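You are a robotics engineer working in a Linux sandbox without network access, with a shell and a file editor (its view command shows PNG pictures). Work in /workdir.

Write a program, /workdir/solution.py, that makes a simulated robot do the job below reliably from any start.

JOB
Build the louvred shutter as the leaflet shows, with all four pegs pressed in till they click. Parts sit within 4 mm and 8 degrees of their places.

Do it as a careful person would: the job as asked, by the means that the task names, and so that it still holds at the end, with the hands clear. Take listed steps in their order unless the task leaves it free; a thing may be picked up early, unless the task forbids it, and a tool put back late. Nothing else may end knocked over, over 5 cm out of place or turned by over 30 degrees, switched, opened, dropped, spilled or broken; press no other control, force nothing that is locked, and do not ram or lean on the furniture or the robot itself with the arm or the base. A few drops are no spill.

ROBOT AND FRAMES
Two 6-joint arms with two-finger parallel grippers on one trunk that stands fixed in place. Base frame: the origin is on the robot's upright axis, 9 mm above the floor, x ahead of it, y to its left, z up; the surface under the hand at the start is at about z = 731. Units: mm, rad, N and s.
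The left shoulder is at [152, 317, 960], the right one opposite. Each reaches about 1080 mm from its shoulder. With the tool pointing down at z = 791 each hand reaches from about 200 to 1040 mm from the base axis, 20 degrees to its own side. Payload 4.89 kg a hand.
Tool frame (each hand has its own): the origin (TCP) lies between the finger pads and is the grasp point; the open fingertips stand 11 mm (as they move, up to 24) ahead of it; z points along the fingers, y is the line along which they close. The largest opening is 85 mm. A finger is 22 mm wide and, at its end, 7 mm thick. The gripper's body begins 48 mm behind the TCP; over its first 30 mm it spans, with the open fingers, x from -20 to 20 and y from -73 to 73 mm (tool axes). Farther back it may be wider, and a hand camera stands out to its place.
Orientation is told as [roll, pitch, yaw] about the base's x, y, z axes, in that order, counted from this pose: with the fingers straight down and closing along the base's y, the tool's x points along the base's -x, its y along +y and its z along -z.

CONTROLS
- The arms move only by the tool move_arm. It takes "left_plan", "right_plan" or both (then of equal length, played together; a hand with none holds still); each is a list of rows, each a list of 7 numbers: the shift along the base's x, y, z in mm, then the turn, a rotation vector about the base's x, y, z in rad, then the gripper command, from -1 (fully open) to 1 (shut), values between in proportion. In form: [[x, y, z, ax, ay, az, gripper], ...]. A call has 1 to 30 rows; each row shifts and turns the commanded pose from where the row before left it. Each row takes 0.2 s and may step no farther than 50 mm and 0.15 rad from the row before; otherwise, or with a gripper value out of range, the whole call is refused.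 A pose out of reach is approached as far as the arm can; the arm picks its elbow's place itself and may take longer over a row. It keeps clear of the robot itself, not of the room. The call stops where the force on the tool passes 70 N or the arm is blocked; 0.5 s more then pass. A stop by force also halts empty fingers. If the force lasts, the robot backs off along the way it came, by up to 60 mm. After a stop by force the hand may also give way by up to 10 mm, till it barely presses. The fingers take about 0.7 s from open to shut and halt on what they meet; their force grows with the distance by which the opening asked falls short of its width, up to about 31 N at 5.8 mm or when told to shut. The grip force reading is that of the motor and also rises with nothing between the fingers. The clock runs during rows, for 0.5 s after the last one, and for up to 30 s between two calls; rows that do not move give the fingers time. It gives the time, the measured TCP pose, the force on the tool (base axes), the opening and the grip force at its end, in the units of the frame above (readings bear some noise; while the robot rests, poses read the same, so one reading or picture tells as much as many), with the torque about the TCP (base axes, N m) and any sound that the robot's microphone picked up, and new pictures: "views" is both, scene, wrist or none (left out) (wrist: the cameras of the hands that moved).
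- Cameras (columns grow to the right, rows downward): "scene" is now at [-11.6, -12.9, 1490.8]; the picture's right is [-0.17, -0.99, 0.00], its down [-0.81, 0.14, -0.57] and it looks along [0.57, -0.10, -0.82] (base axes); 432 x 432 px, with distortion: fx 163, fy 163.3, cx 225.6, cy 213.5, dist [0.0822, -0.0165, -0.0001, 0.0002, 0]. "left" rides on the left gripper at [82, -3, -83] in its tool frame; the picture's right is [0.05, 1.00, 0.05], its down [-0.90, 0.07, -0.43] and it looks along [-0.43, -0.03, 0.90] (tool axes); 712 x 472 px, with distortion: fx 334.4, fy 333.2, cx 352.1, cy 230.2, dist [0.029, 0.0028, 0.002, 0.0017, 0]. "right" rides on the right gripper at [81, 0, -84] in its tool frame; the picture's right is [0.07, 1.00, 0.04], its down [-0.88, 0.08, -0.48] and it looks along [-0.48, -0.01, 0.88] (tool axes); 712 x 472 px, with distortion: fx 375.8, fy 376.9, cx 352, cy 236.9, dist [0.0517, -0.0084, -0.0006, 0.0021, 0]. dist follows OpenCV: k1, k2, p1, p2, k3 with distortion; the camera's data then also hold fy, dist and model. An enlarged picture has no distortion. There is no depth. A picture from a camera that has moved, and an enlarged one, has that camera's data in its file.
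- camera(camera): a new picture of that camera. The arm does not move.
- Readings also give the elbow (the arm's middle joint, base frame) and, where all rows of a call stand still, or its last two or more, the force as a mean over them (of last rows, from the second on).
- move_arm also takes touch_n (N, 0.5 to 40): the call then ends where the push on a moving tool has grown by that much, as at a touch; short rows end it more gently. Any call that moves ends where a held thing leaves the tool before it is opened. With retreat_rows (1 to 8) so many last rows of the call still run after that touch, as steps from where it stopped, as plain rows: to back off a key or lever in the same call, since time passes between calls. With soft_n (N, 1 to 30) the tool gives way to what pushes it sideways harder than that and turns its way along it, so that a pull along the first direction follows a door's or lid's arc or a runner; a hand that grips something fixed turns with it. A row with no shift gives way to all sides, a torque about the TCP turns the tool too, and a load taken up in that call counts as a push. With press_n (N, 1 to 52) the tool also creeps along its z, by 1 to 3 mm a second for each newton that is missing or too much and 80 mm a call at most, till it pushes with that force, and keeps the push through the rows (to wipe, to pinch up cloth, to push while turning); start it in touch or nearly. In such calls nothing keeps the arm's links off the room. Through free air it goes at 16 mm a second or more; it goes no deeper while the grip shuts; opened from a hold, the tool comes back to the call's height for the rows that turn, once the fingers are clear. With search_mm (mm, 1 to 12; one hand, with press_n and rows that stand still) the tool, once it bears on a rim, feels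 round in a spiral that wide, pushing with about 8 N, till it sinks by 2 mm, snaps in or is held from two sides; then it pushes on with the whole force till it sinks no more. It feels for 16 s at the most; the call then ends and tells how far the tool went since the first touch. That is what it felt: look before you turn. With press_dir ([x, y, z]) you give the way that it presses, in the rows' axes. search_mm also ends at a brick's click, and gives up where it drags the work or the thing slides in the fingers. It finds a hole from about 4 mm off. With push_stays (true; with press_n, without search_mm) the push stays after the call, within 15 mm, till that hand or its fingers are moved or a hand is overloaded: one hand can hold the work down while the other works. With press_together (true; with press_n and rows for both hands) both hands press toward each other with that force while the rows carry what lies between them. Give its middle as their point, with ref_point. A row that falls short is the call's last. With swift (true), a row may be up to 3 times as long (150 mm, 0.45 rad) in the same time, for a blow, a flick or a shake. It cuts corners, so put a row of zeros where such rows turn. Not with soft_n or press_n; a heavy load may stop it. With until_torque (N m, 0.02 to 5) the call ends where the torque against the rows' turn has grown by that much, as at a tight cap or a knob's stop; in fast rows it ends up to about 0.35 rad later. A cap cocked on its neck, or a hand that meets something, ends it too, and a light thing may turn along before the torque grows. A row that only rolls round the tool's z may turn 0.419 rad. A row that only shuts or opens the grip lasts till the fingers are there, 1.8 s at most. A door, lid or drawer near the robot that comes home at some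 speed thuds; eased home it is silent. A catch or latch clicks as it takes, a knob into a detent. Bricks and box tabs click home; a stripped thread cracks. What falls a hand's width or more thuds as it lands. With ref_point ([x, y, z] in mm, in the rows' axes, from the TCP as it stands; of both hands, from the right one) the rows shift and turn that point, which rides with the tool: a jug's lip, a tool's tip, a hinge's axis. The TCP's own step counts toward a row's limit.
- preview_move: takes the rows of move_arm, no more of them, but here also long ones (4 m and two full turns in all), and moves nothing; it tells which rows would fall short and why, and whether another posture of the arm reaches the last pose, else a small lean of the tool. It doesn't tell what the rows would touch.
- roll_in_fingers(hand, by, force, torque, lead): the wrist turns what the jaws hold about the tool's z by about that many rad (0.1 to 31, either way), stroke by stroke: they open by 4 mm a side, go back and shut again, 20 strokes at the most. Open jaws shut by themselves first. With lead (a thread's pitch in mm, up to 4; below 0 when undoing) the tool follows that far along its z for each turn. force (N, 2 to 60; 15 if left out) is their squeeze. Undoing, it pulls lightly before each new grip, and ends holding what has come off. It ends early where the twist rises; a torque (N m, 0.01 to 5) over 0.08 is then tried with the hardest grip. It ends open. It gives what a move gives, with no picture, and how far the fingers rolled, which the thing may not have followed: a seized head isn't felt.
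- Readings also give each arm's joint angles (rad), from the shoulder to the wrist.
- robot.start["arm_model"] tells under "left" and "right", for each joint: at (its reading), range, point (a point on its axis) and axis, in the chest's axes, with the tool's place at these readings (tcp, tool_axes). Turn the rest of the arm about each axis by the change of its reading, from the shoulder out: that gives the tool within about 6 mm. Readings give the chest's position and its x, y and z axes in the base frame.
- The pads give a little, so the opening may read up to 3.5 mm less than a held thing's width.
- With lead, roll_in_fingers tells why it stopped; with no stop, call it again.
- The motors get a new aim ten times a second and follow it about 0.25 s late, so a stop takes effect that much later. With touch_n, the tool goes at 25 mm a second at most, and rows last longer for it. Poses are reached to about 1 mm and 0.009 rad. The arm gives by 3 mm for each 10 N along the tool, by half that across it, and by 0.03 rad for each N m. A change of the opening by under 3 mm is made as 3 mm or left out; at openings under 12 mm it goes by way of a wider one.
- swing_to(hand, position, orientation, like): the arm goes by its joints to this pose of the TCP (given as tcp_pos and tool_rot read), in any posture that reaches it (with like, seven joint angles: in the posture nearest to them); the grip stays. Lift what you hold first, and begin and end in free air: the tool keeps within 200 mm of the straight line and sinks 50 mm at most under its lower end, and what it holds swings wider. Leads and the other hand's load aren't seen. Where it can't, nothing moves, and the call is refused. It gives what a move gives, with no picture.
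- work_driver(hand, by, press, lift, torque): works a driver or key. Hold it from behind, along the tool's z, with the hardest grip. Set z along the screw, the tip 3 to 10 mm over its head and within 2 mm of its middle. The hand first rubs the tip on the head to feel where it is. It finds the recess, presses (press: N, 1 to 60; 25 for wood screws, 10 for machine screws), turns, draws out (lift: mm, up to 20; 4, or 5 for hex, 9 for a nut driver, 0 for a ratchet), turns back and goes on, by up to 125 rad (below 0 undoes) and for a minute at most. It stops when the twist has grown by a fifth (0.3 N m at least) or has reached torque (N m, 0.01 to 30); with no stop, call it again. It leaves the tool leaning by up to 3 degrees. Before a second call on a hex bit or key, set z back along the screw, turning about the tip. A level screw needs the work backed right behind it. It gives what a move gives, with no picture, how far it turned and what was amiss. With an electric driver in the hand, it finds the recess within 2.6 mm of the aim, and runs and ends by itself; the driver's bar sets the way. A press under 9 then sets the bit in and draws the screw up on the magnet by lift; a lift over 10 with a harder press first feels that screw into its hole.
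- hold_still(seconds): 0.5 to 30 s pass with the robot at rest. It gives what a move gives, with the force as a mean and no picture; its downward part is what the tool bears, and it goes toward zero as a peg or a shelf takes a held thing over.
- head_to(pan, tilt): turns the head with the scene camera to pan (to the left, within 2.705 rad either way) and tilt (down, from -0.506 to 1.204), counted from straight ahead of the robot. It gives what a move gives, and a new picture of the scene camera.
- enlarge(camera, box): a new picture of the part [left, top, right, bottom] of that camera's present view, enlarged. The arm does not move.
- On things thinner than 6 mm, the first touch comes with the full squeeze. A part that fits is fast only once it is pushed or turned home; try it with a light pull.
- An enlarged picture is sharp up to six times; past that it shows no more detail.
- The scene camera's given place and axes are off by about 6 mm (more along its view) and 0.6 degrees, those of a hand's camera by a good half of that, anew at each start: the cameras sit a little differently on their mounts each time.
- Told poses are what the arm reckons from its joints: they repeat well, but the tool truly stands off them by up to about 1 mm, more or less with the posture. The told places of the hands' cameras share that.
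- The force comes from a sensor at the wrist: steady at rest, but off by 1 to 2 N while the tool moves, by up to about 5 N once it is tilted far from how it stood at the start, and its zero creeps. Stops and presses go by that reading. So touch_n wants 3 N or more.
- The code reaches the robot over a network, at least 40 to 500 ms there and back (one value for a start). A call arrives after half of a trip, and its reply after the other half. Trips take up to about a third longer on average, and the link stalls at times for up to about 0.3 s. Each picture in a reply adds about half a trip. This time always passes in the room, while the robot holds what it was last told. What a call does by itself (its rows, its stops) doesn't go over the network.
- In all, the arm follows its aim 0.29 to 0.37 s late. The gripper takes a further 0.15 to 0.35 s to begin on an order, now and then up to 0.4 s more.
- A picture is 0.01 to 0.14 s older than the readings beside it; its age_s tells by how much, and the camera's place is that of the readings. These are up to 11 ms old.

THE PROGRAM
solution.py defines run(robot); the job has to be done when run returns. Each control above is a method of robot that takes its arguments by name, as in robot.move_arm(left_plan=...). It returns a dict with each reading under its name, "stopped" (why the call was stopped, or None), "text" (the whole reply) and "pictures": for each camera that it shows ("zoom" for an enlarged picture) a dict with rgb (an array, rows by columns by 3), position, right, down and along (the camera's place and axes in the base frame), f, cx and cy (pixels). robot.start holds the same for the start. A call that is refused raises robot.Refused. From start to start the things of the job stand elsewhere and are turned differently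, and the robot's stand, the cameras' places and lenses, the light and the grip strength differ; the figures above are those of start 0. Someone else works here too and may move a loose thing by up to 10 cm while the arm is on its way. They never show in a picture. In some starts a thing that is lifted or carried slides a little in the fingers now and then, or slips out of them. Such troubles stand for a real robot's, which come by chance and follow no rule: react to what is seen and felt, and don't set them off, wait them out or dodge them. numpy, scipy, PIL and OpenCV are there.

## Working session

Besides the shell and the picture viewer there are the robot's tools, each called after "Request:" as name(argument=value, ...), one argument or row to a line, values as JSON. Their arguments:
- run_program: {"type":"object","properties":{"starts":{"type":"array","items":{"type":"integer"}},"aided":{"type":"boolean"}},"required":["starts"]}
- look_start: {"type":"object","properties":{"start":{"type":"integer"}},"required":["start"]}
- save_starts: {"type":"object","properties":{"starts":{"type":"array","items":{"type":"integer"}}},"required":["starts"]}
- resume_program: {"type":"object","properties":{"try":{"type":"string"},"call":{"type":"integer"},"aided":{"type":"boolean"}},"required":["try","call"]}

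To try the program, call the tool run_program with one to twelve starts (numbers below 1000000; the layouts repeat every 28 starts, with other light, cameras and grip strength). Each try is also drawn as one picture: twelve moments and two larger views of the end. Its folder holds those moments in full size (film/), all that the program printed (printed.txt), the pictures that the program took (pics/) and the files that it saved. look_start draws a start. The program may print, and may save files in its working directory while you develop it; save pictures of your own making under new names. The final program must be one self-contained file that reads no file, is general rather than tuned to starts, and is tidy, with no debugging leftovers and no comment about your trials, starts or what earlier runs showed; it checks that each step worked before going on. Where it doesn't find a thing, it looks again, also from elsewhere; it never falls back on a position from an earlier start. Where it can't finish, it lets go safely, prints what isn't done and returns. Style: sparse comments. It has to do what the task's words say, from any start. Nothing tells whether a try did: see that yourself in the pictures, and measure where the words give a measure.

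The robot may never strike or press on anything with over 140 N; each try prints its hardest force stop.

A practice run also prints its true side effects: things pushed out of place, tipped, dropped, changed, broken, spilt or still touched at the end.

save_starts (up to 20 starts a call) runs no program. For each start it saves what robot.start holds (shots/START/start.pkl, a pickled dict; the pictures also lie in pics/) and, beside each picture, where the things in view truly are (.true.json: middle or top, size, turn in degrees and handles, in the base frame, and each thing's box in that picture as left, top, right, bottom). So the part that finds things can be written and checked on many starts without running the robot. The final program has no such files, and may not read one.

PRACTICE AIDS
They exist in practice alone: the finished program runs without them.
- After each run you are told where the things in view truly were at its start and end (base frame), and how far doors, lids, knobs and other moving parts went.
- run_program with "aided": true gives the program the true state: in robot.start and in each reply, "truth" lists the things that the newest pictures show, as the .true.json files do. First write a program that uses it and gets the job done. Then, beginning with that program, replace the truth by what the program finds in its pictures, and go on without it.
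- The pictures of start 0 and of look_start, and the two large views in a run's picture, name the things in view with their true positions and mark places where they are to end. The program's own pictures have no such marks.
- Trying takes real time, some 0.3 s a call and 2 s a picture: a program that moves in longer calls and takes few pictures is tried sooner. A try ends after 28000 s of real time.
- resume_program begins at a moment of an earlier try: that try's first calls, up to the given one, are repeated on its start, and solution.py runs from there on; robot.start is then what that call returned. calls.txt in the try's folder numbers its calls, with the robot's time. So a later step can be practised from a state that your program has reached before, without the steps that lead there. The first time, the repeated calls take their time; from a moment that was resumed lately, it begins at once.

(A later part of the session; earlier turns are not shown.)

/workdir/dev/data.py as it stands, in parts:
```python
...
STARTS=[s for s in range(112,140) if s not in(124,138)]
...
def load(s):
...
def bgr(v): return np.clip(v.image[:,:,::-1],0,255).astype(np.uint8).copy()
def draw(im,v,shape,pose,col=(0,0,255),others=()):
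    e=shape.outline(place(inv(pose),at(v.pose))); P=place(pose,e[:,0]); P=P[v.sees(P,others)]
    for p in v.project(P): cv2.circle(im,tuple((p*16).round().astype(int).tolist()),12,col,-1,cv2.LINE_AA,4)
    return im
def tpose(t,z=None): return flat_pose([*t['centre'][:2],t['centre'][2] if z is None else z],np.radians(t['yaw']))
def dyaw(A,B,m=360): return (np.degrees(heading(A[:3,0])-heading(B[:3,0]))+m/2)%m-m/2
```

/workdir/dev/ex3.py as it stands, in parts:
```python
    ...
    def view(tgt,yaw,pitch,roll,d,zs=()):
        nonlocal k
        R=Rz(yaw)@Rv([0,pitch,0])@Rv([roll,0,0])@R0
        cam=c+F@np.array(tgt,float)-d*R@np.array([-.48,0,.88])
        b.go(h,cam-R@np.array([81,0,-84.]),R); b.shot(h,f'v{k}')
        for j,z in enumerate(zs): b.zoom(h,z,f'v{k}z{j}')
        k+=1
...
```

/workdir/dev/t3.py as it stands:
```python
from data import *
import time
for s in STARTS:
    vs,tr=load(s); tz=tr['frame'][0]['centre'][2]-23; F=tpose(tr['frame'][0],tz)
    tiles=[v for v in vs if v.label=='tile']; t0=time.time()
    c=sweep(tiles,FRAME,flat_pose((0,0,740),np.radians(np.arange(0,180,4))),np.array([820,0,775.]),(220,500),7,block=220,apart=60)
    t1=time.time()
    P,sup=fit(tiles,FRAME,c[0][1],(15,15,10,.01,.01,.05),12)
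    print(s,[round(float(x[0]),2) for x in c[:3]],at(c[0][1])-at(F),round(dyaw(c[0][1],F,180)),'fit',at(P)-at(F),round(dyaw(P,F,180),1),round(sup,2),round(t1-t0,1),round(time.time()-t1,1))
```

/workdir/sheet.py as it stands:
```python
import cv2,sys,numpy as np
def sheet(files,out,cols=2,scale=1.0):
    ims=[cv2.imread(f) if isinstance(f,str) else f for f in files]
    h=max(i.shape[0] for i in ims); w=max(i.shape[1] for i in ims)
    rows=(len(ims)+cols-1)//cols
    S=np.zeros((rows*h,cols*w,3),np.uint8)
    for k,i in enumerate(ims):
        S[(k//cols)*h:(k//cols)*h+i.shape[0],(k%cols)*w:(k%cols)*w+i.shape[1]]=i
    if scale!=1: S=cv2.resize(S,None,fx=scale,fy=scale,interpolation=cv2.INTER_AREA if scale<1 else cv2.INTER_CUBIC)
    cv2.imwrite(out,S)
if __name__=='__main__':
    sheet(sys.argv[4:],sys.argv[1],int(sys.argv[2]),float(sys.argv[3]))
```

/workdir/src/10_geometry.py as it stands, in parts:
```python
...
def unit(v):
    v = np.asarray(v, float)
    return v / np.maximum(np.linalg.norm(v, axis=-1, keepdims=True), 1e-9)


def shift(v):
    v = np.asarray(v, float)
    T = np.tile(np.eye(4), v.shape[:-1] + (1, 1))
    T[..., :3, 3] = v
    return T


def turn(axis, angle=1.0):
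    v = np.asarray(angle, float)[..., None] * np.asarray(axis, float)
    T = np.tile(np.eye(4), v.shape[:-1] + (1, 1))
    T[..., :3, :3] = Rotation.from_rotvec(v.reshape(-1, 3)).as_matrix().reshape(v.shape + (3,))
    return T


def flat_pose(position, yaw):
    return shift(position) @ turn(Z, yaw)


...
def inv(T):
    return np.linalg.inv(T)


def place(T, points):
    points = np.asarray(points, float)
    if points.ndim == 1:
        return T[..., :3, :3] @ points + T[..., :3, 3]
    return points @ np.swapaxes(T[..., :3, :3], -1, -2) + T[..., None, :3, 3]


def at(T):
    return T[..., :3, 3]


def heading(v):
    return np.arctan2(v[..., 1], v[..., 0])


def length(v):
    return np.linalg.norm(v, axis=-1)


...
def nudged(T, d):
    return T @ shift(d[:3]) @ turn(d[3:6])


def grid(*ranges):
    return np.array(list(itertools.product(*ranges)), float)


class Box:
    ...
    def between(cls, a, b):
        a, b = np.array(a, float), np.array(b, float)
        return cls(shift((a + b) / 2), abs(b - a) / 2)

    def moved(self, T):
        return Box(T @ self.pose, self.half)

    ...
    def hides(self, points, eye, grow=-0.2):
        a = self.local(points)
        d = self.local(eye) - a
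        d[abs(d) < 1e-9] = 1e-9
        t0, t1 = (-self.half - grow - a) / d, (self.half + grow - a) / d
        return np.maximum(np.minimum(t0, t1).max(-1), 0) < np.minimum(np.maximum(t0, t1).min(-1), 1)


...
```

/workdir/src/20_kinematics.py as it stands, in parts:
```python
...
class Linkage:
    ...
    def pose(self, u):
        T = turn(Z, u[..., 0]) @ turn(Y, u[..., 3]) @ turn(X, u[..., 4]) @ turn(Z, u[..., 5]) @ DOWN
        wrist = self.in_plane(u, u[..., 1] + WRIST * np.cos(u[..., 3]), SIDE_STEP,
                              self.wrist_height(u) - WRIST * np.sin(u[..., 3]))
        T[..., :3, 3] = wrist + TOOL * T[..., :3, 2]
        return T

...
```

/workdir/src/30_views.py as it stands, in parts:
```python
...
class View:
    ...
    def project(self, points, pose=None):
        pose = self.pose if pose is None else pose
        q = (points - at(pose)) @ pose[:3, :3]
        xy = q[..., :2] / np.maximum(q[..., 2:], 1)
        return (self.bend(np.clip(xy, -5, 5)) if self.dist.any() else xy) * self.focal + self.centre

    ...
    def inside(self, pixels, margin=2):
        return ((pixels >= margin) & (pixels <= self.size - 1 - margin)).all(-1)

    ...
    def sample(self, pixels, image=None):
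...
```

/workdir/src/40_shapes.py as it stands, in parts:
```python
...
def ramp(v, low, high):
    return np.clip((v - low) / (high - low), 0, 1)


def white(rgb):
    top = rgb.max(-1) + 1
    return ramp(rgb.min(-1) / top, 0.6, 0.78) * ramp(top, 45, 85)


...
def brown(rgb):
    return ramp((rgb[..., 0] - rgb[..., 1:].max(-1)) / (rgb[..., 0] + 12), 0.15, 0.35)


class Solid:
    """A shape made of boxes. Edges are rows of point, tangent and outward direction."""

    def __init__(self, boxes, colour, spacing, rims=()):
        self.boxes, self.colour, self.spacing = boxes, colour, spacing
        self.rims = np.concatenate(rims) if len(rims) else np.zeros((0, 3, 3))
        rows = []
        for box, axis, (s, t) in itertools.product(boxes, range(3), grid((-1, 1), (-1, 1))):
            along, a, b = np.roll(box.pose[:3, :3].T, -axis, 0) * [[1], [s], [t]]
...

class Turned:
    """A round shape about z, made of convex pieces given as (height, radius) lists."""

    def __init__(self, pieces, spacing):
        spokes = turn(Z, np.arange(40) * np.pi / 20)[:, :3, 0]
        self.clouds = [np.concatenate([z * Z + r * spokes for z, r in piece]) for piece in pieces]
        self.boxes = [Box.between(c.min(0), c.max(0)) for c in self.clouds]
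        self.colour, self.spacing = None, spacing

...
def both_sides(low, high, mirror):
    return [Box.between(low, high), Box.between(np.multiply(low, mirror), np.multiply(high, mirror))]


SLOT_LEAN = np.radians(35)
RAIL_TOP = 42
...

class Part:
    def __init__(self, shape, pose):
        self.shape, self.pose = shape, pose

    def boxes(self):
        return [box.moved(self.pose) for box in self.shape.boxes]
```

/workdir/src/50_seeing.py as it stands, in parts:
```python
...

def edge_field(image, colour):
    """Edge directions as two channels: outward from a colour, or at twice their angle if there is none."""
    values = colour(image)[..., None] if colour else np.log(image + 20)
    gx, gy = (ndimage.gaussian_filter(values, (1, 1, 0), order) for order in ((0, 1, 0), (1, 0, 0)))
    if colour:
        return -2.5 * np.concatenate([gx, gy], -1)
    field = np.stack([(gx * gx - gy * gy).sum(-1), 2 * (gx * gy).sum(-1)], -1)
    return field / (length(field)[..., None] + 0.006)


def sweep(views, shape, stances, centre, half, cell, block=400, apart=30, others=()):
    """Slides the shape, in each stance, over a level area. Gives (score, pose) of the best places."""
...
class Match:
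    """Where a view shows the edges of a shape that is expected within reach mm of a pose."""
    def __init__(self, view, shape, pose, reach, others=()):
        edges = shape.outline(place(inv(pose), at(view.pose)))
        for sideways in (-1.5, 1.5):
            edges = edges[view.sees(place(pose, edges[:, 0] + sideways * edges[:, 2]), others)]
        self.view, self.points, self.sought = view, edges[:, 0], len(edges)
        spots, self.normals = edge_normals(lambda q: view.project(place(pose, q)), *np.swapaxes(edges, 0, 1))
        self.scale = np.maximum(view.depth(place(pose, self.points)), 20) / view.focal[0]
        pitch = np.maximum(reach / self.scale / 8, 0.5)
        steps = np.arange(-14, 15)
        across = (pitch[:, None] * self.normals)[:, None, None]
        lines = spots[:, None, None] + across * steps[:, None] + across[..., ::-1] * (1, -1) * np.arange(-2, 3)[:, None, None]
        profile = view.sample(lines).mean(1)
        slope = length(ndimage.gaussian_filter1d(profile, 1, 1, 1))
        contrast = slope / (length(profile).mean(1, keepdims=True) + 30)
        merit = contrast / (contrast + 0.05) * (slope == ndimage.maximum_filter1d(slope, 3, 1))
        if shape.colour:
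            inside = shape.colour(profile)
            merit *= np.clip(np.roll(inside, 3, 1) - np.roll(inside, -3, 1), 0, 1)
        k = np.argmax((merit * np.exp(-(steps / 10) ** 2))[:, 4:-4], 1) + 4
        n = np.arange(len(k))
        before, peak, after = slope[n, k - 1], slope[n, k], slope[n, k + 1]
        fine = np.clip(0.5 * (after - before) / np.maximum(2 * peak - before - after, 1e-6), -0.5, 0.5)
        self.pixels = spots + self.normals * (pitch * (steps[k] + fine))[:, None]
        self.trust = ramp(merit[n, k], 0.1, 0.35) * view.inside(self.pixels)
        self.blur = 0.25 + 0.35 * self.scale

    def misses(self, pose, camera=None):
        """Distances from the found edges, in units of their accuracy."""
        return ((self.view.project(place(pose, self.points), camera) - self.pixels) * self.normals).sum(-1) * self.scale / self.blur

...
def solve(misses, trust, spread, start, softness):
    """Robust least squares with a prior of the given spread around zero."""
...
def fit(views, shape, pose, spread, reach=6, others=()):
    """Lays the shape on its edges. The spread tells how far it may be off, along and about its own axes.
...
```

View /workdir/v/a.png

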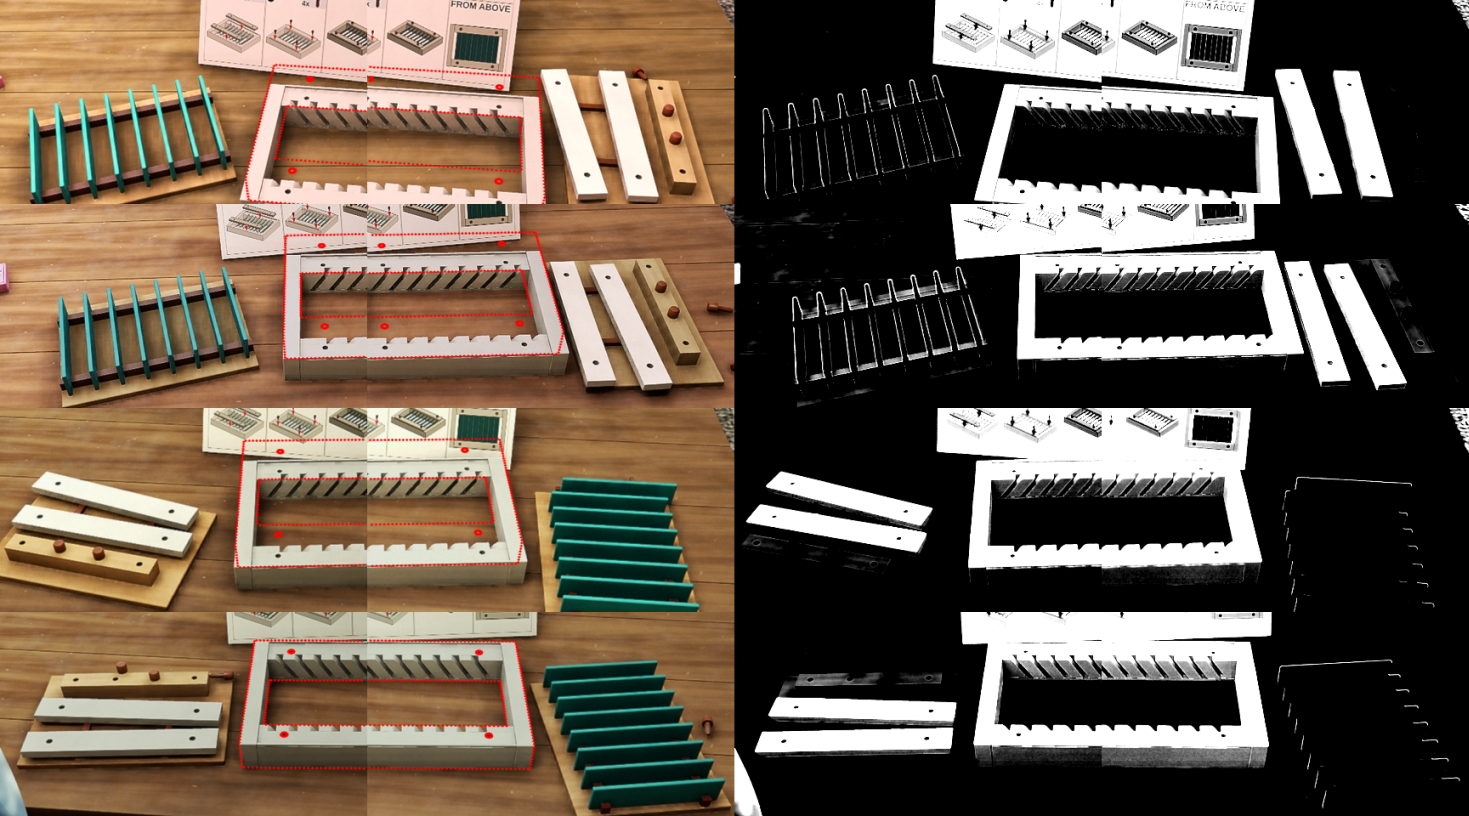

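```bash
cd /workdir && python - <<'E'
import re
s=open('src/40_shapes.py').read()
a=s.index('class Solid:'); b=s.index('class Turned:')
s=s[:a]+'''def rim(corners, spacing, up=Z):
    """Edge samples (point, tangent, outward) round a face whose corners run anticlockwise."""
    rows = []
    for a, b in zip(np.array(corners, float), np.roll(corners, -1, 0)):
        count = max(round(length(b - a) / spacing), 3 if length(b - a) > 4 else 1)
        rows += [(a + (b - a) * (k + 0.5) / count, unit(b - a), np.cross(unit(b - a), up)) for k in range(count)]
    return np.array(rows)


def hole_rim(centre, side=1):
    return rim(centre + 4.3 * turn(Z, -side * np.arange(16) * np.pi / 8)[:, :3, 0], 2, side * Z)


def face_rim(box, up, spacing):
    a = np.roll(abs(up), 1)
    b = np.cross(up, a)
    corners = np.array([up + a + b, up - a + b, up - a - b, up + a - b]) * box.half
    return rim(place(box.pose, corners), spacing, box.pose[:3, :3] @ up)


class Solid:
    """Boxes, known in pictures by the given rims or else by their silhouette."""

    def __init__(self, boxes, colour, rims=None, spacing=4):
        self.boxes, self.colour, self.plain = boxes, colour, rims is None
        self.edges = np.concatenate(rims or [face_rim(boxes[0], s * up, spacing) for up in (X, Y, Z) for s in (-1, 1)])

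    def outline(self, eye):
        p, along, out = np.swapaxes(self.edges, 0, 1)
        up, sight = np.cross(out, along), unit(eye - p)
        if self.plain:
            return np.stack([p, along, unit(out - up)], 1)[((sight * up).sum(-1) > 0) & ((sight * out).sum(-1) <= 0)]
        hidden = np.any([box.hides(p, eye) for box in self.boxes], 0)
        return self.edges[((sight * up).sum(-1) > 0.25) & ~hidden]


'''+s[b:]
s=s.replace("return ramp(rgb.min(-1) / top, 0.6, 0.78) * ramp(top, 45, 85)","return ramp(rgb.min(-1) / top, 0.56, 0.76) * (top / 100) ** 2.5")
a=s.index('SLOT_LEAN ='); b=s.index('class Part:')
s=s[:a]+'''def frame_shape():
    boxes = (both_sides((136, -120, 0), (160, 120, 46), (-1, 1, 1))
             + both_sides((-136, 76, 0), (136, 116.5, RAIL_TOP), (1, -1, 1))
             + both_sides((-136, 116.5, 0), (136, 120, 46), (1, -1, 1)))
    teeth = [(seat[0, 3] + x, y, RAIL_TOP) for seat in SLAT_SEATS for x, y in ((6.7, 76), (6.7, 89), (19.3, 89), (19.3, 76))]
    side = np.array([(-136, 76, RAIL_TOP), *teeth, (136, 76, RAIL_TOP)])
    window = rim([*side, *side[::-1] * (1, -1, 1)], 6)
    window[abs(window[:, 0, 0]) > 135.9, 0, 2] = 46
    outer = face_rim(Box.between((-160, -120, 0), (160, 120, 46)), Z, 6)
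    return Solid(boxes, white, [window, outer, *map(hole_rim, HOLES)])


def strip_shape():
    box = Box(np.eye(4), (135, 20, 6))
    holes = [hole_rim(np.array((x, 0, 6 * s)), s) for x in (-100, 100) for s in (-1, 1)]
    return Solid([box], white, [face_rim(box, Z, 5), face_rim(box, -Z, 5), *holes])


def board_shape(boxes, holes=()):
    return Solid(boxes, None, [*(face_rim(box, Z, 6) for box in boxes), *map(hole_rim, holes)])


SLOT_LEAN = np.radians(35)
RAIL_TOP = 42
HOLES = grid((-100, 100), (-96, 96), (RAIL_TOP,))
SLAT_SEATS = [shift((30 * k - 105, 0, 23.3)) @ turn(Y, SLOT_LEAN) for k in range(8)]
STRIP_SEATS = [shift((0, y, 48)) for y in (-96, 96)]

FRAME, STRIP = frame_shape(), strip_shape()
SLAT = Solid([Box(np.eye(4), (3, 88, 20))], teal)
PEG = Turned([((-19, 2), (-15, 3.85), (5, 3.85)), ((5, 8), (16.5, 8), (19, 6))], 1.5)
LEAFLET = Solid([Box(turn(Y, 0.47) @ shift((0, 0, 148.5)), (1, 210, 148.5))], white, spacing=12)
SLAT_ROW = Solid([Box.between((-129, -88, 15), (129, 88, 50))], teal, spacing=12)
RACK = board_shape([Box.between((-139, -105, 0), (139, 105, 10)), *both_sides((-139, 62, 10), (139, 74, 24), (1, -1, 1))])
TRAY = board_shape([Box.between((-100, -145, 0), (100, 145, 10)), Box.between((40, -110, 10), (70, 110, 36)),
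                    *both_sides((-85, 53, 10), (15, 63, 18), (1, -1, 1))], grid((55,), (-90, -30, 30, 90), (36,)))


'''+s[b:]
open('src/40_shapes.py','w').write(s)
s=open('src/50_seeing.py').read()
s=s.replace('''def edge_field(image, colour):''','''def against_best(values, window):
    return values / np.maximum(ndimage.maximum_filter(values, window), 1)


def edge_field(image, colour):''')
s=s.replace('''    values = colour(image)[..., None] if colour else np.log(image + 20)
''','''    values = colour(image)[..., None] if colour else np.log(image + 20)
''').replace("return -2.5 * np.concatenate([gx, gy], -1)","return -2.5 * np.concatenate([gx, gy], -1) / np.maximum(ndimage.maximum_filter(values, 5), 1)")
s=s.replace('''def against_best(values, window):
    return values / np.maximum(ndimage.maximum_filter(values, window), 1)


''','')
s=s.replace('''            inside = shape.colour(profile)
''','''            inside = shape.colour(profile)
            inside /= np.maximum(inside.max(1, keepdims=True), 1)
''')
open('src/50_seeing.py','w').write(s)
E
cd dev && python t3.py
```

```text
112 [0.46, 0.26, 0.2] [  5.  -12.5  -3. ] 0 fit [  0.71 -12.82  -3.9 ] -1.0 0.68 0.7 0.1
113 [0.36, 0.19, 0.15] [-11.    1.5   9. ] -1 fit [-1.66 -1.52  2.37] 0.4 0.53 0.7 0.1
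114 [0.47, 0.24, 0.2] [11.  -0.5 -9. ] -1 fit [ 3.96  0.85 -3.58] 0.4 0.65 0.7 0.1
115 [0.49, 0.17, 0.16] [ 2.  -3.5  2. ] -1 fit [ 2.51 -4.53 -0.03] -0.4 0.62 0.7 0.1
116 [0.4, 0.17, 0.16] [7.  3.5 3. ] 1 fit [12.2   1.18 -4.07] -0.5 0.63 0.7 0.1
117 [0.37, 0.17, 0.17] [-3.  -2.5 -5. ] -2 fit [-7.04 -4.87 -1.96] 0.1 0.52 0.7 0.1
118 [0.45, 0.23, 0.15] [-1.  10.5 -1. ] 0 fit [-8.73  7.7   4.54] -0.2 0.58 0.7 0.1
119 [0.46, 0.2, 0.17] [-10.    2.5  -3. ] 1 fit [-11.21   1.97  -1.17] 0.1 0.72 0.7 0.1
120 [0.45, 0.26, 0.16] [ 6.  12.5  0. ] 0 fit [3.24 7.04 0.6 ] -0.3 0.66 0.7 0.1
121 [0.44, 0.24, 0.19] [16.  -3.5 -2. ] 0 fit [ 6.02 -3.35  7.85] 0.2 0.67 0.7 0.1
122 [0.47, 0.28, 0.15] [ 1.  -3.5  0. ] 0 fit [ 5.92 -3.86 -7.21] 0.1 0.64 0.7 0.1
123 [0.48, 0.19, 0.18] [-12.    3.5   4. ] -2 fit [-3.33  5.06 -2.92] -0.1 0.88 0.7 0.1
125 [0.33, 0.14, 0.14] [43.   0.5 -9. ] 0 fit [12.54 -1.41 22.64] -0.0 0.77 0.7 0.1
126 [0.31, 0.14, 0.13] [-24.    3.5   9. ] 0 fit [-11.85  -0.16  -3.95] -0.5 0.55 0.7 0.1
127 [0.45, 0.19, 0.16] [-2.  10.5 -2. ] -1 fit [ 3.16  7.4  -7.01] 0.0 0.64 0.7 0.1
128 [0.42, 0.15, 0.15] [ 12.  -19.5  -7. ] 2 fit [ -6.65 -16.91   6.97] -0.1 0.69 0.7 0.1
129 [0.41, 0.14, 0.12] [20.  30.5 -6. ] 2 fit [-4.53 19.66 17.43] 1.3 0.81 0.7 0.1
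130 [0.41, 0.18, 0.16] [ 0.  10.5 -8. ] -1 fit [-9.83  8.68  3.72] 0.2 0.62 0.7 0.1
131 [0.43, 0.2, 0.17] [16.  -4.5 -6. ] -1 fit [12.03 -3.    1.36] 0.1 0.64 0.7 0.1
132 [0.43, 0.24, 0.15] [19.   9.5 -6. ] 1 fit [4.88 4.57 5.86] 0.4 0.73 0.8 0.1
133 [0.37, 0.22, 0.22] [-1.  -1.5  5. ] 2 fit [-0.5  -1.    6.13] -0.3 0.56 0.8 0.1
134 [0.47, 0.25, 0.19] [18.   7.5 -7. ] 0 fit [ 9.29  4.97 -2.1 ] -0.2 0.64 0.8 0.1
135 [0.49, 0.27, 0.15] [ 8.   3.5 -5. ] 0 fit [-0.74  1.99  0.62] 0.1 0.66 0.8 0.1
136 [0.38, 0.22, 0.2] [-20.   -0.5  10. ] -1 fit [-8.43 -2.86  1.93] 0.1 0.49 0.7 0.1
137 [0.39, 0.16, 0.15] [-13.  -16.5  -1. ] 0 fit [  2.27 -17.16 -12.4 ] -1.2 0.65 0.7 0.1
139 [0.38, 0.16, 0.15] [-10.   18.5   5. ] 3 fit [-4.19 16.6   2.29] 1.3 0.54 0.7 0.1
```

```bash
cd /workdir && cat >> src/50_seeing.py <<'E'
def best_fit(views, shape, poses, spread, reach, others=()):
    return max((fit(views, shape, pose, spread, reach, others) for pose in poses), key=lambda f: f[1], default=(None, 0.0))


def adjust_mount(sightings, frame, frame_spread, mount_spread):
    """One frame pose and one correction of the camera's seat that explain all (view, fitted pose) pairs."""
    matches = [Match(view, FRAME, pose, 1.2) for view, pose in sightings]
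    spread = np.r_[frame_spread, mount_spread]
    x = np.zeros(12)
    for softness in (200, 6, 3):
        x = solve(lambda x: np.concatenate([m.misses(nudged(frame, x), nudged(m.view.told, x[6:])) for m in matches]),
                  0.3 * np.concatenate([m.trust for m in matches]), spread, x, softness)
    return nudged(frame, x), x[6:]


E
cat > dev/t5.py <<'E'
from data import *
import time
cal={}
for s in STARTS:
    vs,tr=load(s); tz=tr['frame'][0]['centre'][2]-23; F=tpose(tr['frame'][0],tz)
    tiles=[v for v in vs if v.label=='tile']; t0=time.time()
    c=sweep(tiles,FRAME,flat_pose((0,0,740),np.radians(np.arange(0,180,4))),np.array([820,0,785.]),(220,500),7,block=1000,apart=60)
    fs=[fit(tiles,FRAME,c[0][1]@turn(Z,a),(15,15,10,.01,.01,.05),12) for a in(0,np.pi)]
    fs.sort(key=lambda f:-f[1]); P=fs[0][0]
    txt=f"{s} dir {dyaw(P,F):.0f} {fs[0][1]:.2f}/{fs[1][1]:.2f}"
    cal[s]={}
    for h in('left','right'):
        sg=[];su=[]
        for v in vs:
            if v.label=='cal' and v.cam==h:
                c=sweep([v],FRAME,flat_pose((0,0,P[2,3]),heading(P[:3,0])+np.radians([-2,0,2])),at(P)+44*Z,45,4)
                Q,sup=best_fit([v],FRAME,[x[1] for x in c[:1]],(10,10,15,.01,.01,.03),12)
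                su.append(sup); sg.append((v,Q))
        Q,m=adjust_mount(sg,flat_pose(at(P),heading(P[:3,0])),(30,30,30,1e-3,1e-3,.05),(3,3,3,.008,.008,.008))
        cal[s][h]=m; cal[s]['F'+h]=Q
        txt+=f" | {len(su)} {min(su):.2f} {(at(Q)-at(F)).round(1)} {dyaw(Q,F):.2f} m{m[:3].round(1)}"
    Q,m=adjust_mount([(v,P) for v in tiles],Q,np.full(6,1e-4),(6,6,9,.012,.012,.012)); cal[s]['scene']=m
    print(txt,round(time.time()-t0,1))
pickle.dump(cal,open('dev/cal.pkl','wb'))
E
cd dev && python t5.py
```

```text
112 dir -1 0.83/0.68 | 5 0.81 [ 0.5  0.1 -0.6] -0.32 m[-0.7 -0.2  1.9] | 5 0.81 [ 0.7  0.8 -0.7] -0.18 m[-4.2  0.9  1.2] 1.4
113 dir 0 0.69/0.53 | 5 0.75 [-0.3 -0.5 -0.1] 0.82 m[ 0.4  0.6 -0.8] | 5 0.71 [-1.3  0.5  1. ] 0.78 m[ 1.5 -4.7 -0.6] 1.4
114 dir 0 0.82/0.65 | 5 0.83 [-0.2 -0.5  0.1] 0.30 m[-0.6  2.5 -7.3] | 5 0.83 [0.4 0.  0.3] 0.29 m[-0.2 -2.   2. ] 1.4
115 dir -0 0.80/0.63 | 5 0.80 [-0.6 -0.3 -0.2] -0.15 m[-0.2  0.4  9. ] | 5 0.72 [-0.4 -0.  -0.7] -0.07 m[-0.2 -0.1 -1.4] 1.4
116 dir -0 0.78/0.63 | 5 0.77 [0.2 0.5 0.3] -0.38 m[2.  2.5 3.4] | 5 0.83 [-0.2 -0.   0. ] -0.49 m[ 2.1 -1.9 -4.8] 1.5
117 dir 0 0.65/0.53 | 5 0.71 [-0.4 -0.2  0.1] 0.49 m[-0.   2.1  6.3] | 5 0.79 [-0.6 -0.1  0.1] 0.43 m[  0.9   0.5 -10.4] 1.4
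118 dir -0 0.70/0.58 | 5 0.71 [-0.5  0.4 -0.9] -0.32 m[-0.1  1.5  1.2] | 5 0.81 [-0.5  0.2 -0.8] -0.25 m[ 1.4  1.6 -2.5] 1.4
119 dir 0 0.92/0.72 | 5 0.82 [-0.7  0.  -0.7] -0.33 m[ 1.4  1.3 -5.4] | 5 0.73 [-0.1 -0.2 -0.5] -0.22 m[ 0.3  3.7 -3.7] 1.4
120 dir -0 0.81/0.66 | 5 0.73 [ 0.5 -0.2 -0.2] 0.02 m[-3.5  2.2 -0.4] | 5 0.84 [ 0.9 -1.5 -0.7] -0.17 m[ 0.1  0.5 -0.7] 1.4
121 dir 0 0.82/0.67 | 5 0.81 [-0.3 -0.6 -0.1] -0.02 m[-0.6  0.8 -5.2] | 5 0.79 [-0.2 -1.1  0.1] -0.12 m[ 1.9 -2.3 -5. ] 1.4
122 dir 0 0.80/0.64 | 5 0.85 [ 0.4 -0.5 -0.7] 0.12 m[-1.9  3.2 -7.3] | 5 0.80 [ 0.7 -0.2  0.2] 0.16 m[5.6 1.2 0.2] 1.4
123 dir -0 0.88/0.68 | 5 0.84 [-0.6  0.1 -0.2] -0.43 m[ 1.4  0.  -4. ] | 5 0.84 [-0.2  0.5 -0.2] -0.62 m[-0.8 -1.4  0.2] 1.4
125 dir -0 0.77/0.65 | 5 0.60 [ 0.7 -0.5 -0.6] -0.15 m[-2.  -3.9  4.3] | 5 0.20 [ 3.4  0.7 -5.2] -0.08 m[-5.5  0.1  4.5] 1.4
126 dir -1 0.70/0.55 | 5 0.72 [ 0.6 -0.6  0.2] -0.31 m[1.9 5.2 0.6] | 5 0.76 [0.9 0.6 0.6] -0.32 m[-0.6 -3.8 -3.4] 1.4
127 dir 0 0.78/0.64 | 5 0.81 [-0.4 -0.8 -0.3] 0.34 m[ 1.3 -0.4 -6.4] | 5 0.78 [-0.5 -0.  -0.7] 0.20 m[-2.6 -1.  -9.4] 1.4
128 dir -0 0.89/0.69 | 5 0.80 [ 0.5  0.5 -0.5] 0.13 m[ 0.8 -2.5 -5.9] | 5 0.83 [-0.1 -0.1 -0.7] 0.30 m[-1.1  2.1  0.3] 1.4
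129 dir 1 0.81/0.60 | 5 0.21 [0.2 0.6 0.7] -0.01 m[ 0.4  2.2 -1. ] | 5 0.24 [0.  0.4 0.3] -0.41 m[ 0.7 -3.  -5.8] 1.4
130 dir 0 0.71/0.62 | 5 0.72 [ 0.5 -0.6  1.3] 0.26 m[0.9 0.5 1.1] | 5 0.73 [ 0.7 -0.8  0.4] 0.05 m[ 3.1 -3.4 -3.9] 1.4
131 dir 0 0.81/0.65 | 5 0.75 [ 0.6  0.8 -0.4] 0.27 m[-1.7 -0.4 -4.9] | 5 0.83 [0.7 1.1 0.6] 0.12 m[-0.9 -1.3 -4.1] 1.4
132 dir 0 0.73/0.67 | 5 0.72 [-0.7  0.4  0.4] 0.14 m[ 4.1 -4.4  1.5] | 5 0.65 [ 0.3  0.5 -0.3] 0.28 m[-0.7 -2.  -0.1] 1.4
133 dir -0 0.70/0.56 | 5 0.74 [-1.   1.   0.1] -0.16 m[-0.8  0.7 -0.5] | 5 0.83 [-0.5  0.8 -0.9] -0.03 m[ 1.5 -0.6 -0.1] 1.4
134 dir -0 0.80/0.64 | 5 0.82 [ 0.5 -0.2  0.4] -0.23 m[-1.1  0.2 -8. ] | 5 0.84 [-0.3 -0.2  0.2] -0.35 m[ 0.  -0.4 -1.4] 1.4
135 dir 0 0.82/0.66 | 5 0.75 [-0.3 -0.3 -0.3] -0.01 m[-0.8 -3.4 -6.3] | 5 0.69 [-0.1  0.6  0.2] 0.15 m[ 1.7  0.8 -5.8] 1.4
136 dir 0 0.59/0.49 | 5 0.83 [ 0.3 -0.3 -0.1] 0.67 m[-2.1  1.8 -0.1] | 5 0.85 [ 0.1 -0.4 -0.4] 0.58 m[ 1.5  2.4 -3.8] 1.4
137 dir -1 0.81/0.65 | 5 0.75 [ 0.  -0.2 -0.2] -0.59 m[-2.5 -0.5 -5.9] | 5 0.82 [-0.3 -0.5 -0.4] -0.44 m[1.7 0.6 7.4] 1.4
139 dir 1 0.70/0.54 | 5 0.75 [-0.5  0.2 -0.4] 0.16 m[ 0.7 -1.5 -3.4] | 5 0.84 [-0.5  0.3 -0.2] 0.18 m[ 1.7 -0.5  2.5] 1.4
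```

```bash
cd /workdir && cat >> dev/data.py <<'E'
def loadc(s):
    vs,tr=load(s); c=pickle.load(open('dev/cal.pkl','rb'))[s]
    for v in vs: v.pose=nudged(v.told,c[v.cam])
    return vs,tr,c['Fleft']
def yaws(z,step,span=360,about=0): return flat_pose((0,0,z),about+np.radians(np.arange(-span/2,span/2,step)))
E
cat > dev/t6.py <<'E'
from data import *
import time
for s in STARTS:
    vs,tr,F=loadc(s); tz=F[2,3]
    tiles=[v for v in vs if v.label=='tile']; t0=time.time(); txt=f'{s}'
    r=lambda a:np.round(a).astype(int).tolist()
    c=sweep(tiles,SLAT_ROW,yaws(tz,6,180),np.array([820,0,tz+40]),(300,800),16,block=400,apart=100)
    B=tpose(tr['slat board'][0],tz); txt+=f' row {c[0][0]:.2f}/{c[1][0] if len(c)>1 else 0:.2f} {r((at(c[0][1])-at(B))[:2])} {dyaw(c[0][1],B,180):.0f}'
    fb=Part(FRAME,F).boxes()
    c=sweep(tiles,STRIP,yaws(tz+24,3,180),np.array([820,0,tz+30]),(300,800),4,block=600,apart=25,others=fb)
    fs=sorted([fit(tiles,STRIP,p,(6,4,3,.1,.01,.03),6) for _,p in c[:6]],key=lambda f:-f[1])
    txt+=' | strips'
    for P,sup in fs[:3]: txt+=f" {sup:.2f}:{min(length(at(P)-t['centre']) for t in tr['strip']):.0f}"
    mid=np.mean([at(f[0]) for f in fs[:2]],0); sb=[STRIP.boxes[0].moved(f[0]) for f in fs[:2]]
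    c=sweep(tiles,TRAY,yaws(tz,3),np.r_[mid[:2],tz+20],90,3,block=200,apart=8,others=sb+fb)
    P,sup=best_fit(tiles,TRAY,[x[1] for x in c[:6]],(5,5,1,1e-3,1e-3,.03),5,sb+fb)
    B=tpose(tr['peg board'][0],tz); txt+=f' | tray {c[0][0]:.2f} {sup:.2f} {r(at(P)-at(B))} {dyaw(P,B):.0f}'
    lv=[v for v in vs if v.label=='leaf']
    c=sweep(lv,LEAFLET,yaws(tz,4,80),np.r_[F[:2,3]+[200,0],tz+130],200,10,block=100,apart=60)
    P,sup=best_fit(lv,LEAFLET,[x[1] for x in c[:2]],(20,20,2,1e-3,.05,.06),20,fb)
    txt+=f' | leaf {c[0][0]:.2f} {sup:.2f} lean {np.arcsin(-P[2,0]):.3f} z {P[2,3]-tz:.0f}'
    if 'leaflet' in tr: B=tpose(tr['leaflet'][0]); txt+=f' {r(place(inv(P),at(B)))} {dyaw(P,B):.0f}'
    print(txt,round(time.time()-t0,1))
E
cd dev && python t6.py
```

```text
112 row 0.19/0.11 [23, 13] 7 | strips 0.97:1 0.87:5 0.44:573 | tray 0.47 0.76 [1, 1, 0] -0 | leaf 0.54 0.67 lean 0.018 z 3 [90, -2, 131] 90 2.6
113 row 0.20/0.17 [-200, 46] -73 | strips 0.95:2 0.82:2 0.62:41 | tray 0.51 0.79 [2, 1, 1] 0 | leaf 0.42 0.56 lean -0.011 z 5 [90, -2, 127] 90 2.5
114 row 0.57/0.26 [20, -8] 2 | strips 0.99:2 0.96:2 0.54:40 | tray 0.52 0.77 [1, 0, 1] -1 | leaf 0.60 0.69 lean 0.005 z 4 [91, 0, 129] 90 2.6
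115 row 0.40/0.27 [25, -1] -16 | strips 0.99:1 0.99:2 0.62:39 | tray 0.51 0.82 [-1, 0, -1] -0 | leaf 0.47 0.60 lean 0.006 z 8 [98, -5, 126] 90 2.4
116 row 0.18/0.13 [-53, 23] -6 | strips 0.99:1 0.97:1 0.39:685 | tray 0.44 0.75 [0, -1, -1] 0 | leaf 0.58 0.65 lean 0.017 z 5 [92, 1, 129] 90 2.6
117 row 0.24/0.15 [60, 7] 15 | strips 0.97:2 0.96:2 0.45:582 | tray 0.45 0.70 [0, 0, -1] 1 | leaf 0.41 0.65 lean 0.009 z 4 [90, -1, 129] 91 2.3Traceback (most recent call last):
  File "/workdir/dev/t6.py", line 8, in <module>
    B=tpose(tr['slat board'][0],tz); txt+=f' row {c[0][0]:.2f}/{c[1][0] if len(c)>1 else 0:.2f} {r((at(c[0][1])-at(B))[:2])} {dyaw(c[0][1],B,180):.0f}'
                                                  ~^^^
IndexError: list index out of range
```

```bash
cd /workdir && sed -i '/SLAT_ROW/d' src/40_shapes.py && sed -i '/SLAT_ROW/d;/slat board/d' dev/t6.py && sed -i 's/for s in STARTS:/for s in STARTS[6:]:/' dev/t6.py && cd dev && python t6.py
```

```text
118 | strips 0.98:1 0.75:2 0.45:614 | tray 0.44 0.73 [0, 1, 0] -0 | leaf 0.63 0.68 lean 0.015 z 4 [92, -1, 131] 90 2.4
119 | strips 0.99:1 0.99:2 0.32:496 | tray 0.48 0.69 [2, -1, 0] 1 | leaf 0.42 0.42 lean 0.016 z 3 [85, 3, 131] 92 2.3
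120 | strips 0.99:2 0.96:2 0.62:39 | tray 0.48 0.83 [0, -1, 0] -0 | leaf 0.60 0.69 lean 0.021 z 5 [90, 2, 130] 89 2.3
121 | strips 0.98:2 0.97:2 0.48:258 | tray 0.45 0.80 [0, -1, 0] 0 | leaf 0.62 0.69 lean -0.009 z 5 [94, 0, 127] 90 2.4
122 | strips 0.99:1 0.99:1 0.64:40 | tray 0.57 0.81 [1, 0, 0] -0 | leaf 0.63 0.68 lean 0.011 z 4 [90, 0, 130] 90 2.4
123 | strips 0.93:1 0.90:2 0.51:246 | tray 0.51 0.76 [-1, 0, -1] 0 | leaf 0.52 0.67 lean 0.023 z 3 [91, 1, 132] 90 2.3
125 | strips 0.99:2 0.99:3 0.64:39 | tray 0.47 0.80 [2, 2, -2] -0 | leaf 0.50 0.78 lean 0.022 z 2 [87, -1, 133] 91 2.2
126 | strips 0.99:2 0.99:1 0.67:37 | tray 0.45 0.75 [2, 0, 0] -0 | leaf 0.34 0.34 lean 0.098 z 0 [82, 2, 141] 89 2.3
127 | strips 0.97:1 0.95:2 0.44:923 | tray 0.50 0.76 [-1, 0, 0] 0 | leaf 0.57 0.70 lean 0.005 z 4 [93, -1, 129] 90 2.2
128 | strips 0.98:2 0.96:1 0.60:39 | tray 0.49 0.83 [-1, 0, 0] -0 | leaf 0.55 0.70 lean 0.003 z 5 [92, -1, 129] 91 2.3
129 | strips 0.98:4 0.96:3 0.62:38 | tray 0.49 0.81 [2, 1, 1] -0 | leaf 0.47 0.69 lean -0.001 z 5 [92, 1, 127] 89 2.3
130 | strips 0.99:2 0.97:2 0.44:314 | tray 0.53 0.80 [0, 0, -1] -0 | leaf 0.60 0.77 lean 0.008 z 4 [87, 1, 128] 90 2.4
131 | strips 0.99:2 0.98:1 0.50:288 | tray 0.56 0.80 [1, 1, 0] 0 | leaf 0.55 0.69 lean 0.004 z 5 [92, -1, 129] 90 2.3
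132 | strips 0.99:1 0.97:1 0.45:523 | tray 0.45 0.78 [1, 0, 0] 0 | leaf 0.51 0.67 lean 0.012 z 4 [87, 0, 130] 90 2.3
133 | strips 0.96:1 0.95:2 0.58:105 | tray 0.54 0.84 [-1, 0, 0] 1 | leaf 0.39 0.71 lean 0.013 z 5 [93, -2, 129] 91 2.3
134 | strips 0.94:2 0.93:2 0.45:317 | tray 0.46 0.72 [-1, 0, -1] 0 | leaf 0.54 0.67 lean 0.022 z 3 [90, 0, 132] 90 2.3
135 | strips 0.92:3 0.81:13 0.49:231 | tray 0.50 0.79 [0, 1, 0] -0 | leaf 0.61 0.67 lean 0.014 z 4 [91, -1, 131] 90 2.3
136 | strips 0.91:1 0.67:5 0.63:63 | tray 0.53 0.80 [0, 1, 0] 0 | leaf 0.55 0.67 lean 0.015 z 3 [93, -1, 131] 90 2.4
137 | strips 1.00:1 1.00:1 0.65:38 | tray 0.44 0.73 [0, -1, -1] -0 | leaf 0.56 0.67 lean 0.022 z 3 [91, 0, 131] 90 2.4
139 | strips 0.98:1 0.98:1 0.42:947 | tray 0.56 0.75 [-1, 0, 1] 0 | leaf 0.46 0.70 lean -0.008 z 5 [90, 0, 128] 90 2.3
```

```bash
cd /workdir && sed -i 's/LEAFLET = Solid(\[Box(turn(Y, 0.47) @/LEAFLET = Solid([Box(shift(4 * Z) @ turn(Y, 0.48) @/' src/40_shapes.py && cat > dev/t7.py <<'E'
from data import *
import time
def peg_look(view,P):
    e=PEG.outline(place(inv(P),at(view.pose)))
    a,b=(view.sample(view.project(place(P,e[:,0]+k*e[:,2]))) for k in(-2,4))
    sat=lambda c:np.log((c[:,0]+10)**2/(c[:,1]+10)/(c[:,2]+10))
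    return brown(a).mean(),np.clip((sat(a)-sat(b))/.3,-1,1).mean()
for s in STARTS:
    vs,tr,F=loadc(s); tz=F[2,3]
    tiles=[v for v in vs if v.label=='tile']; t0=time.time(); txt=f'{s}'
    fb=Part(FRAME,F).boxes()
    c=sweep(tiles,PEG,yaws(tz+10,15)@turn(Y,np.pi/2),np.array([820,0,tz+10]),(330,800),1.5,block=330,apart=10,others=fb)[:25]
    c+=sweep(tiles,PEG,[shift((0,0,tz+31))],np.array([820,0,tz+31]),(330,800),1.5,block=170,apart=10,others=fb)[:12]
    R=[]
    for sc,p in c:
        P,sup=fit(tiles,PEG,p,(2,2,2,.15,.15,1e-3),3,fb)
        v=min(tiles,key=lambda v:length(v.project(at(P))-v.size/2)); br,ds=peg_look(v,P)
        d=[length(np.cross(unit(at(P)-at(v.pose)),at(P)-t['centre'])) for t in tr['peg']]
        R.append((sc*sup*br*max(ds,0),int(np.argmin(d)) if min(d)<12 else -1,sc,sup,br,ds,unit(at(P)-at(v.pose))))
    R.sort(key=lambda r:-r[0]); K=[]
    for r in R:
        if all(length(r[6]-k[6])>.014 for k in K): K.append(r)
    print(s,' '.join(f"{'abcd.'[r[1]]}{r[0]*100:.0f}" for r in K[:9]),'missing',[(np.array(t['centre']).astype(int).tolist(),t['tilt']) for i,t in enumerate(tr['peg']) if i not in [r[1] for r in K[:9]]],round(time.time()-t0,1))
E
cd dev && python t7.py
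```

```text
112 .38 .16 .16 .16 b8 .6 .6 .5 .4 missing [([882, -545, 751], 90), ([721, -513, 774], 0), ([537, -420, 751], 90)] 6.3
113 .22 .20 a20 b18 d14 .11 .8 .6 .1 missing [([963, -148, 763], 0)] 6.2
114 .26 .22 .18 .13 .12 .7 .5 .5 a5 missing [([878, 316, 781], 0), ([861, 259, 781], 0), ([765, -447, 767], 90)] 6.0
115 .33 .28 .21 .20 .20 .14 .14 .13 .12 missing [([652, 531, 770], 0), ([646, 471, 770], 0), ([837, -271, 746], 90), ([983, -148, 746], 90)] 6.1
116 a33 d31 b29 .28 .18 .18 c17 .10 .8 missing [] 6.1
117 .20 .19 .19 b15 .15 .12 .11 .10 .10 missing [([631, -438, 763], 90), ([792, -407, 777], 0), ([800, -481, 753], 90)] 6.2
118 .33 .26 .22 .20 .14 .13 a11 .9 .7 missing [([878, -392, 772], 0), ([999, -28, 749], 90), ([941, -393, 771], 7)] 6.1
119 c39 .31 .31 .29 a28 .8 .7 .6 .3 missing [([907, -386, 774], 0), ([961, -362, 774], 0)] 6.3
120 a52 c47 .16 .14 .12 .8 .6 .6 .5 missing [([704, -601, 770], 4), ([853, -598, 757], 90)] 6.3
121 b33 a26 .18 .17 .17 d15 .13 c8 .7 missing [] 6.1
122 .21 .18 .9 .9 .7 .6 .6 .3 .2 missing [([835, -471, 748], 90), ([838, -409, 771], 0), ([898, -402, 771], 0), ([992, -489, 748], 90)] 5.7
123 .29 .25 .23 .20 .16 .12 .12 .10 .8 missing [([726, -341, 744], 90), ([814, -256, 767], 0), ([874, -252, 767], 0), ([995, -228, 748], 106)] 5.8
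125 b32 a26 .25 d14 .9 .8 .7 .6 .4 missing [([918, -275, 780], 0)] 5.5
126 .28 .27 .24 .21 .12 .10 .9 .9 .7 missing [([981, -458, 739], 90), ([885, -397, 763], 0), ([944, -384, 763], 0), ([1077, -248, 739], 90)] 5.5
127 c56 .23 .19 .17 .14 .9 .8 .6 .5 missing [([886, 436, 773], 0), ([869, 494, 773], 0), ([924, 409, 759], 90)] 5.5
128 a32 .25 .8 .8 .7 .6 .6 .5 .1 missing [([715, 336, 776], 0), ([741, 280, 778], 0), ([826, -448, 755], 90)] 5.6
129 c20 .17 .10 .9 .7 .6 .5 .5 .4 missing [([825, 458, 764], 90), ([768, 542, 777], 0), ([770, 598, 777], 2)] 5.5
130 .26 .20 .18 .17 .11 .11 .11 .9 .7 missing [([579, -411, 756], 90), ([724, -497, 779], 0), ([783, -508, 779], 0), ([644, -467, 766], 90)] 5.6
131 d36 a36 c35 .19 .12 .10 .8 .8 .8 missing [([753, -419, 778], 0)] 5.5
132 d62 c49 a30 .26 .18 .18 .12 .9 .9 missing [([863, -233, 778], 0)] 5.6
133 c31 .28 a23 .11 .10 .10 .9 .8 .7 missing [([891, -363, 767], 0), ([999, -445, 743], 90)] 5.6
134 d35 .32 .20 .20 .17 .15 b13 .12 .10 missing [([572, -316, 755], 90), ([761, -439, 779], 0)] 5.6
135 b46 d29 .19 .18 .11 .9 .6 .4 .3 missing [([894, -531, 763], 90), ([750, -487, 776], 0)] 5.5
136 .22 d17 c16 .9 .5 .4 .2 .1 .1 missing [([963, -127, 738], 90), ([837, -340, 761], 0)] 5.6
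137 a62 d28 .22 .21 .12 .8 .8 .5 .4 missing [([821, -413, 772], 0), ([881, -410, 772], 0)] 5.7
139 .27 .25 .22 .21 .17 .16 .16 .16 .15 missing [([973, -302, 743], 90), ([718, 459, 766], 0), ([710, 399, 766], 0), ([623, -173, 743], 90)] 5.7
```

```bash
cd /workdir && cat > dev/t8.py <<'E'
from data import *
out=[]
for s in (122,123,130):
    vs,tr,F=loadc(s); tz=F[2,3]
    tiles=[v for v in vs if v.label=='tile']
    fb=Part(FRAME,F).boxes()
    c=sweep(tiles,PEG,yaws(tz+10,15)@turn(Y,np.pi/2),np.array([820,0,tz+10]),(330,800),1.5,block=330,apart=10,others=fb)
    print([round(float(x[0]),2) for x in c[::4]])
    for t in tr['peg']:
        if t['tilt']>45:
            q=sweep(tiles,PEG,yaws(tz+10,15)@turn(Y,np.pi/2),np.array([*t['centre'][:2],tz+10]),20,1.5,others=fb); print('true',q[0][0] if q else None)
    for v in tiles[1:4]:
        im=bgr(v)
        for sc,p in c[:25]: draw(im,v,PEG,p,(255,0,0))
        out.append(im[40:330])
sheet(out,'v/a.png',3)
E
cd dev && python t8.py
```

```text
[0.69, 0.64, 0.62, 0.61, 0.59, 0.58, 0.58, 0.56, 0.55, 0.54]
true 0.5529853
true 0.44101357
[0.7, 0.63, 0.61, 0.56, 0.54, 0.53, 0.52, 0.5, 0.5, 0.49]
true 0.52970296
true 0.45062682
[0.68, 0.63, 0.62, 0.61, 0.59, 0.59, 0.58, 0.57, 0.57, 0.56]
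true 0.5386187
true 0.54245025
```

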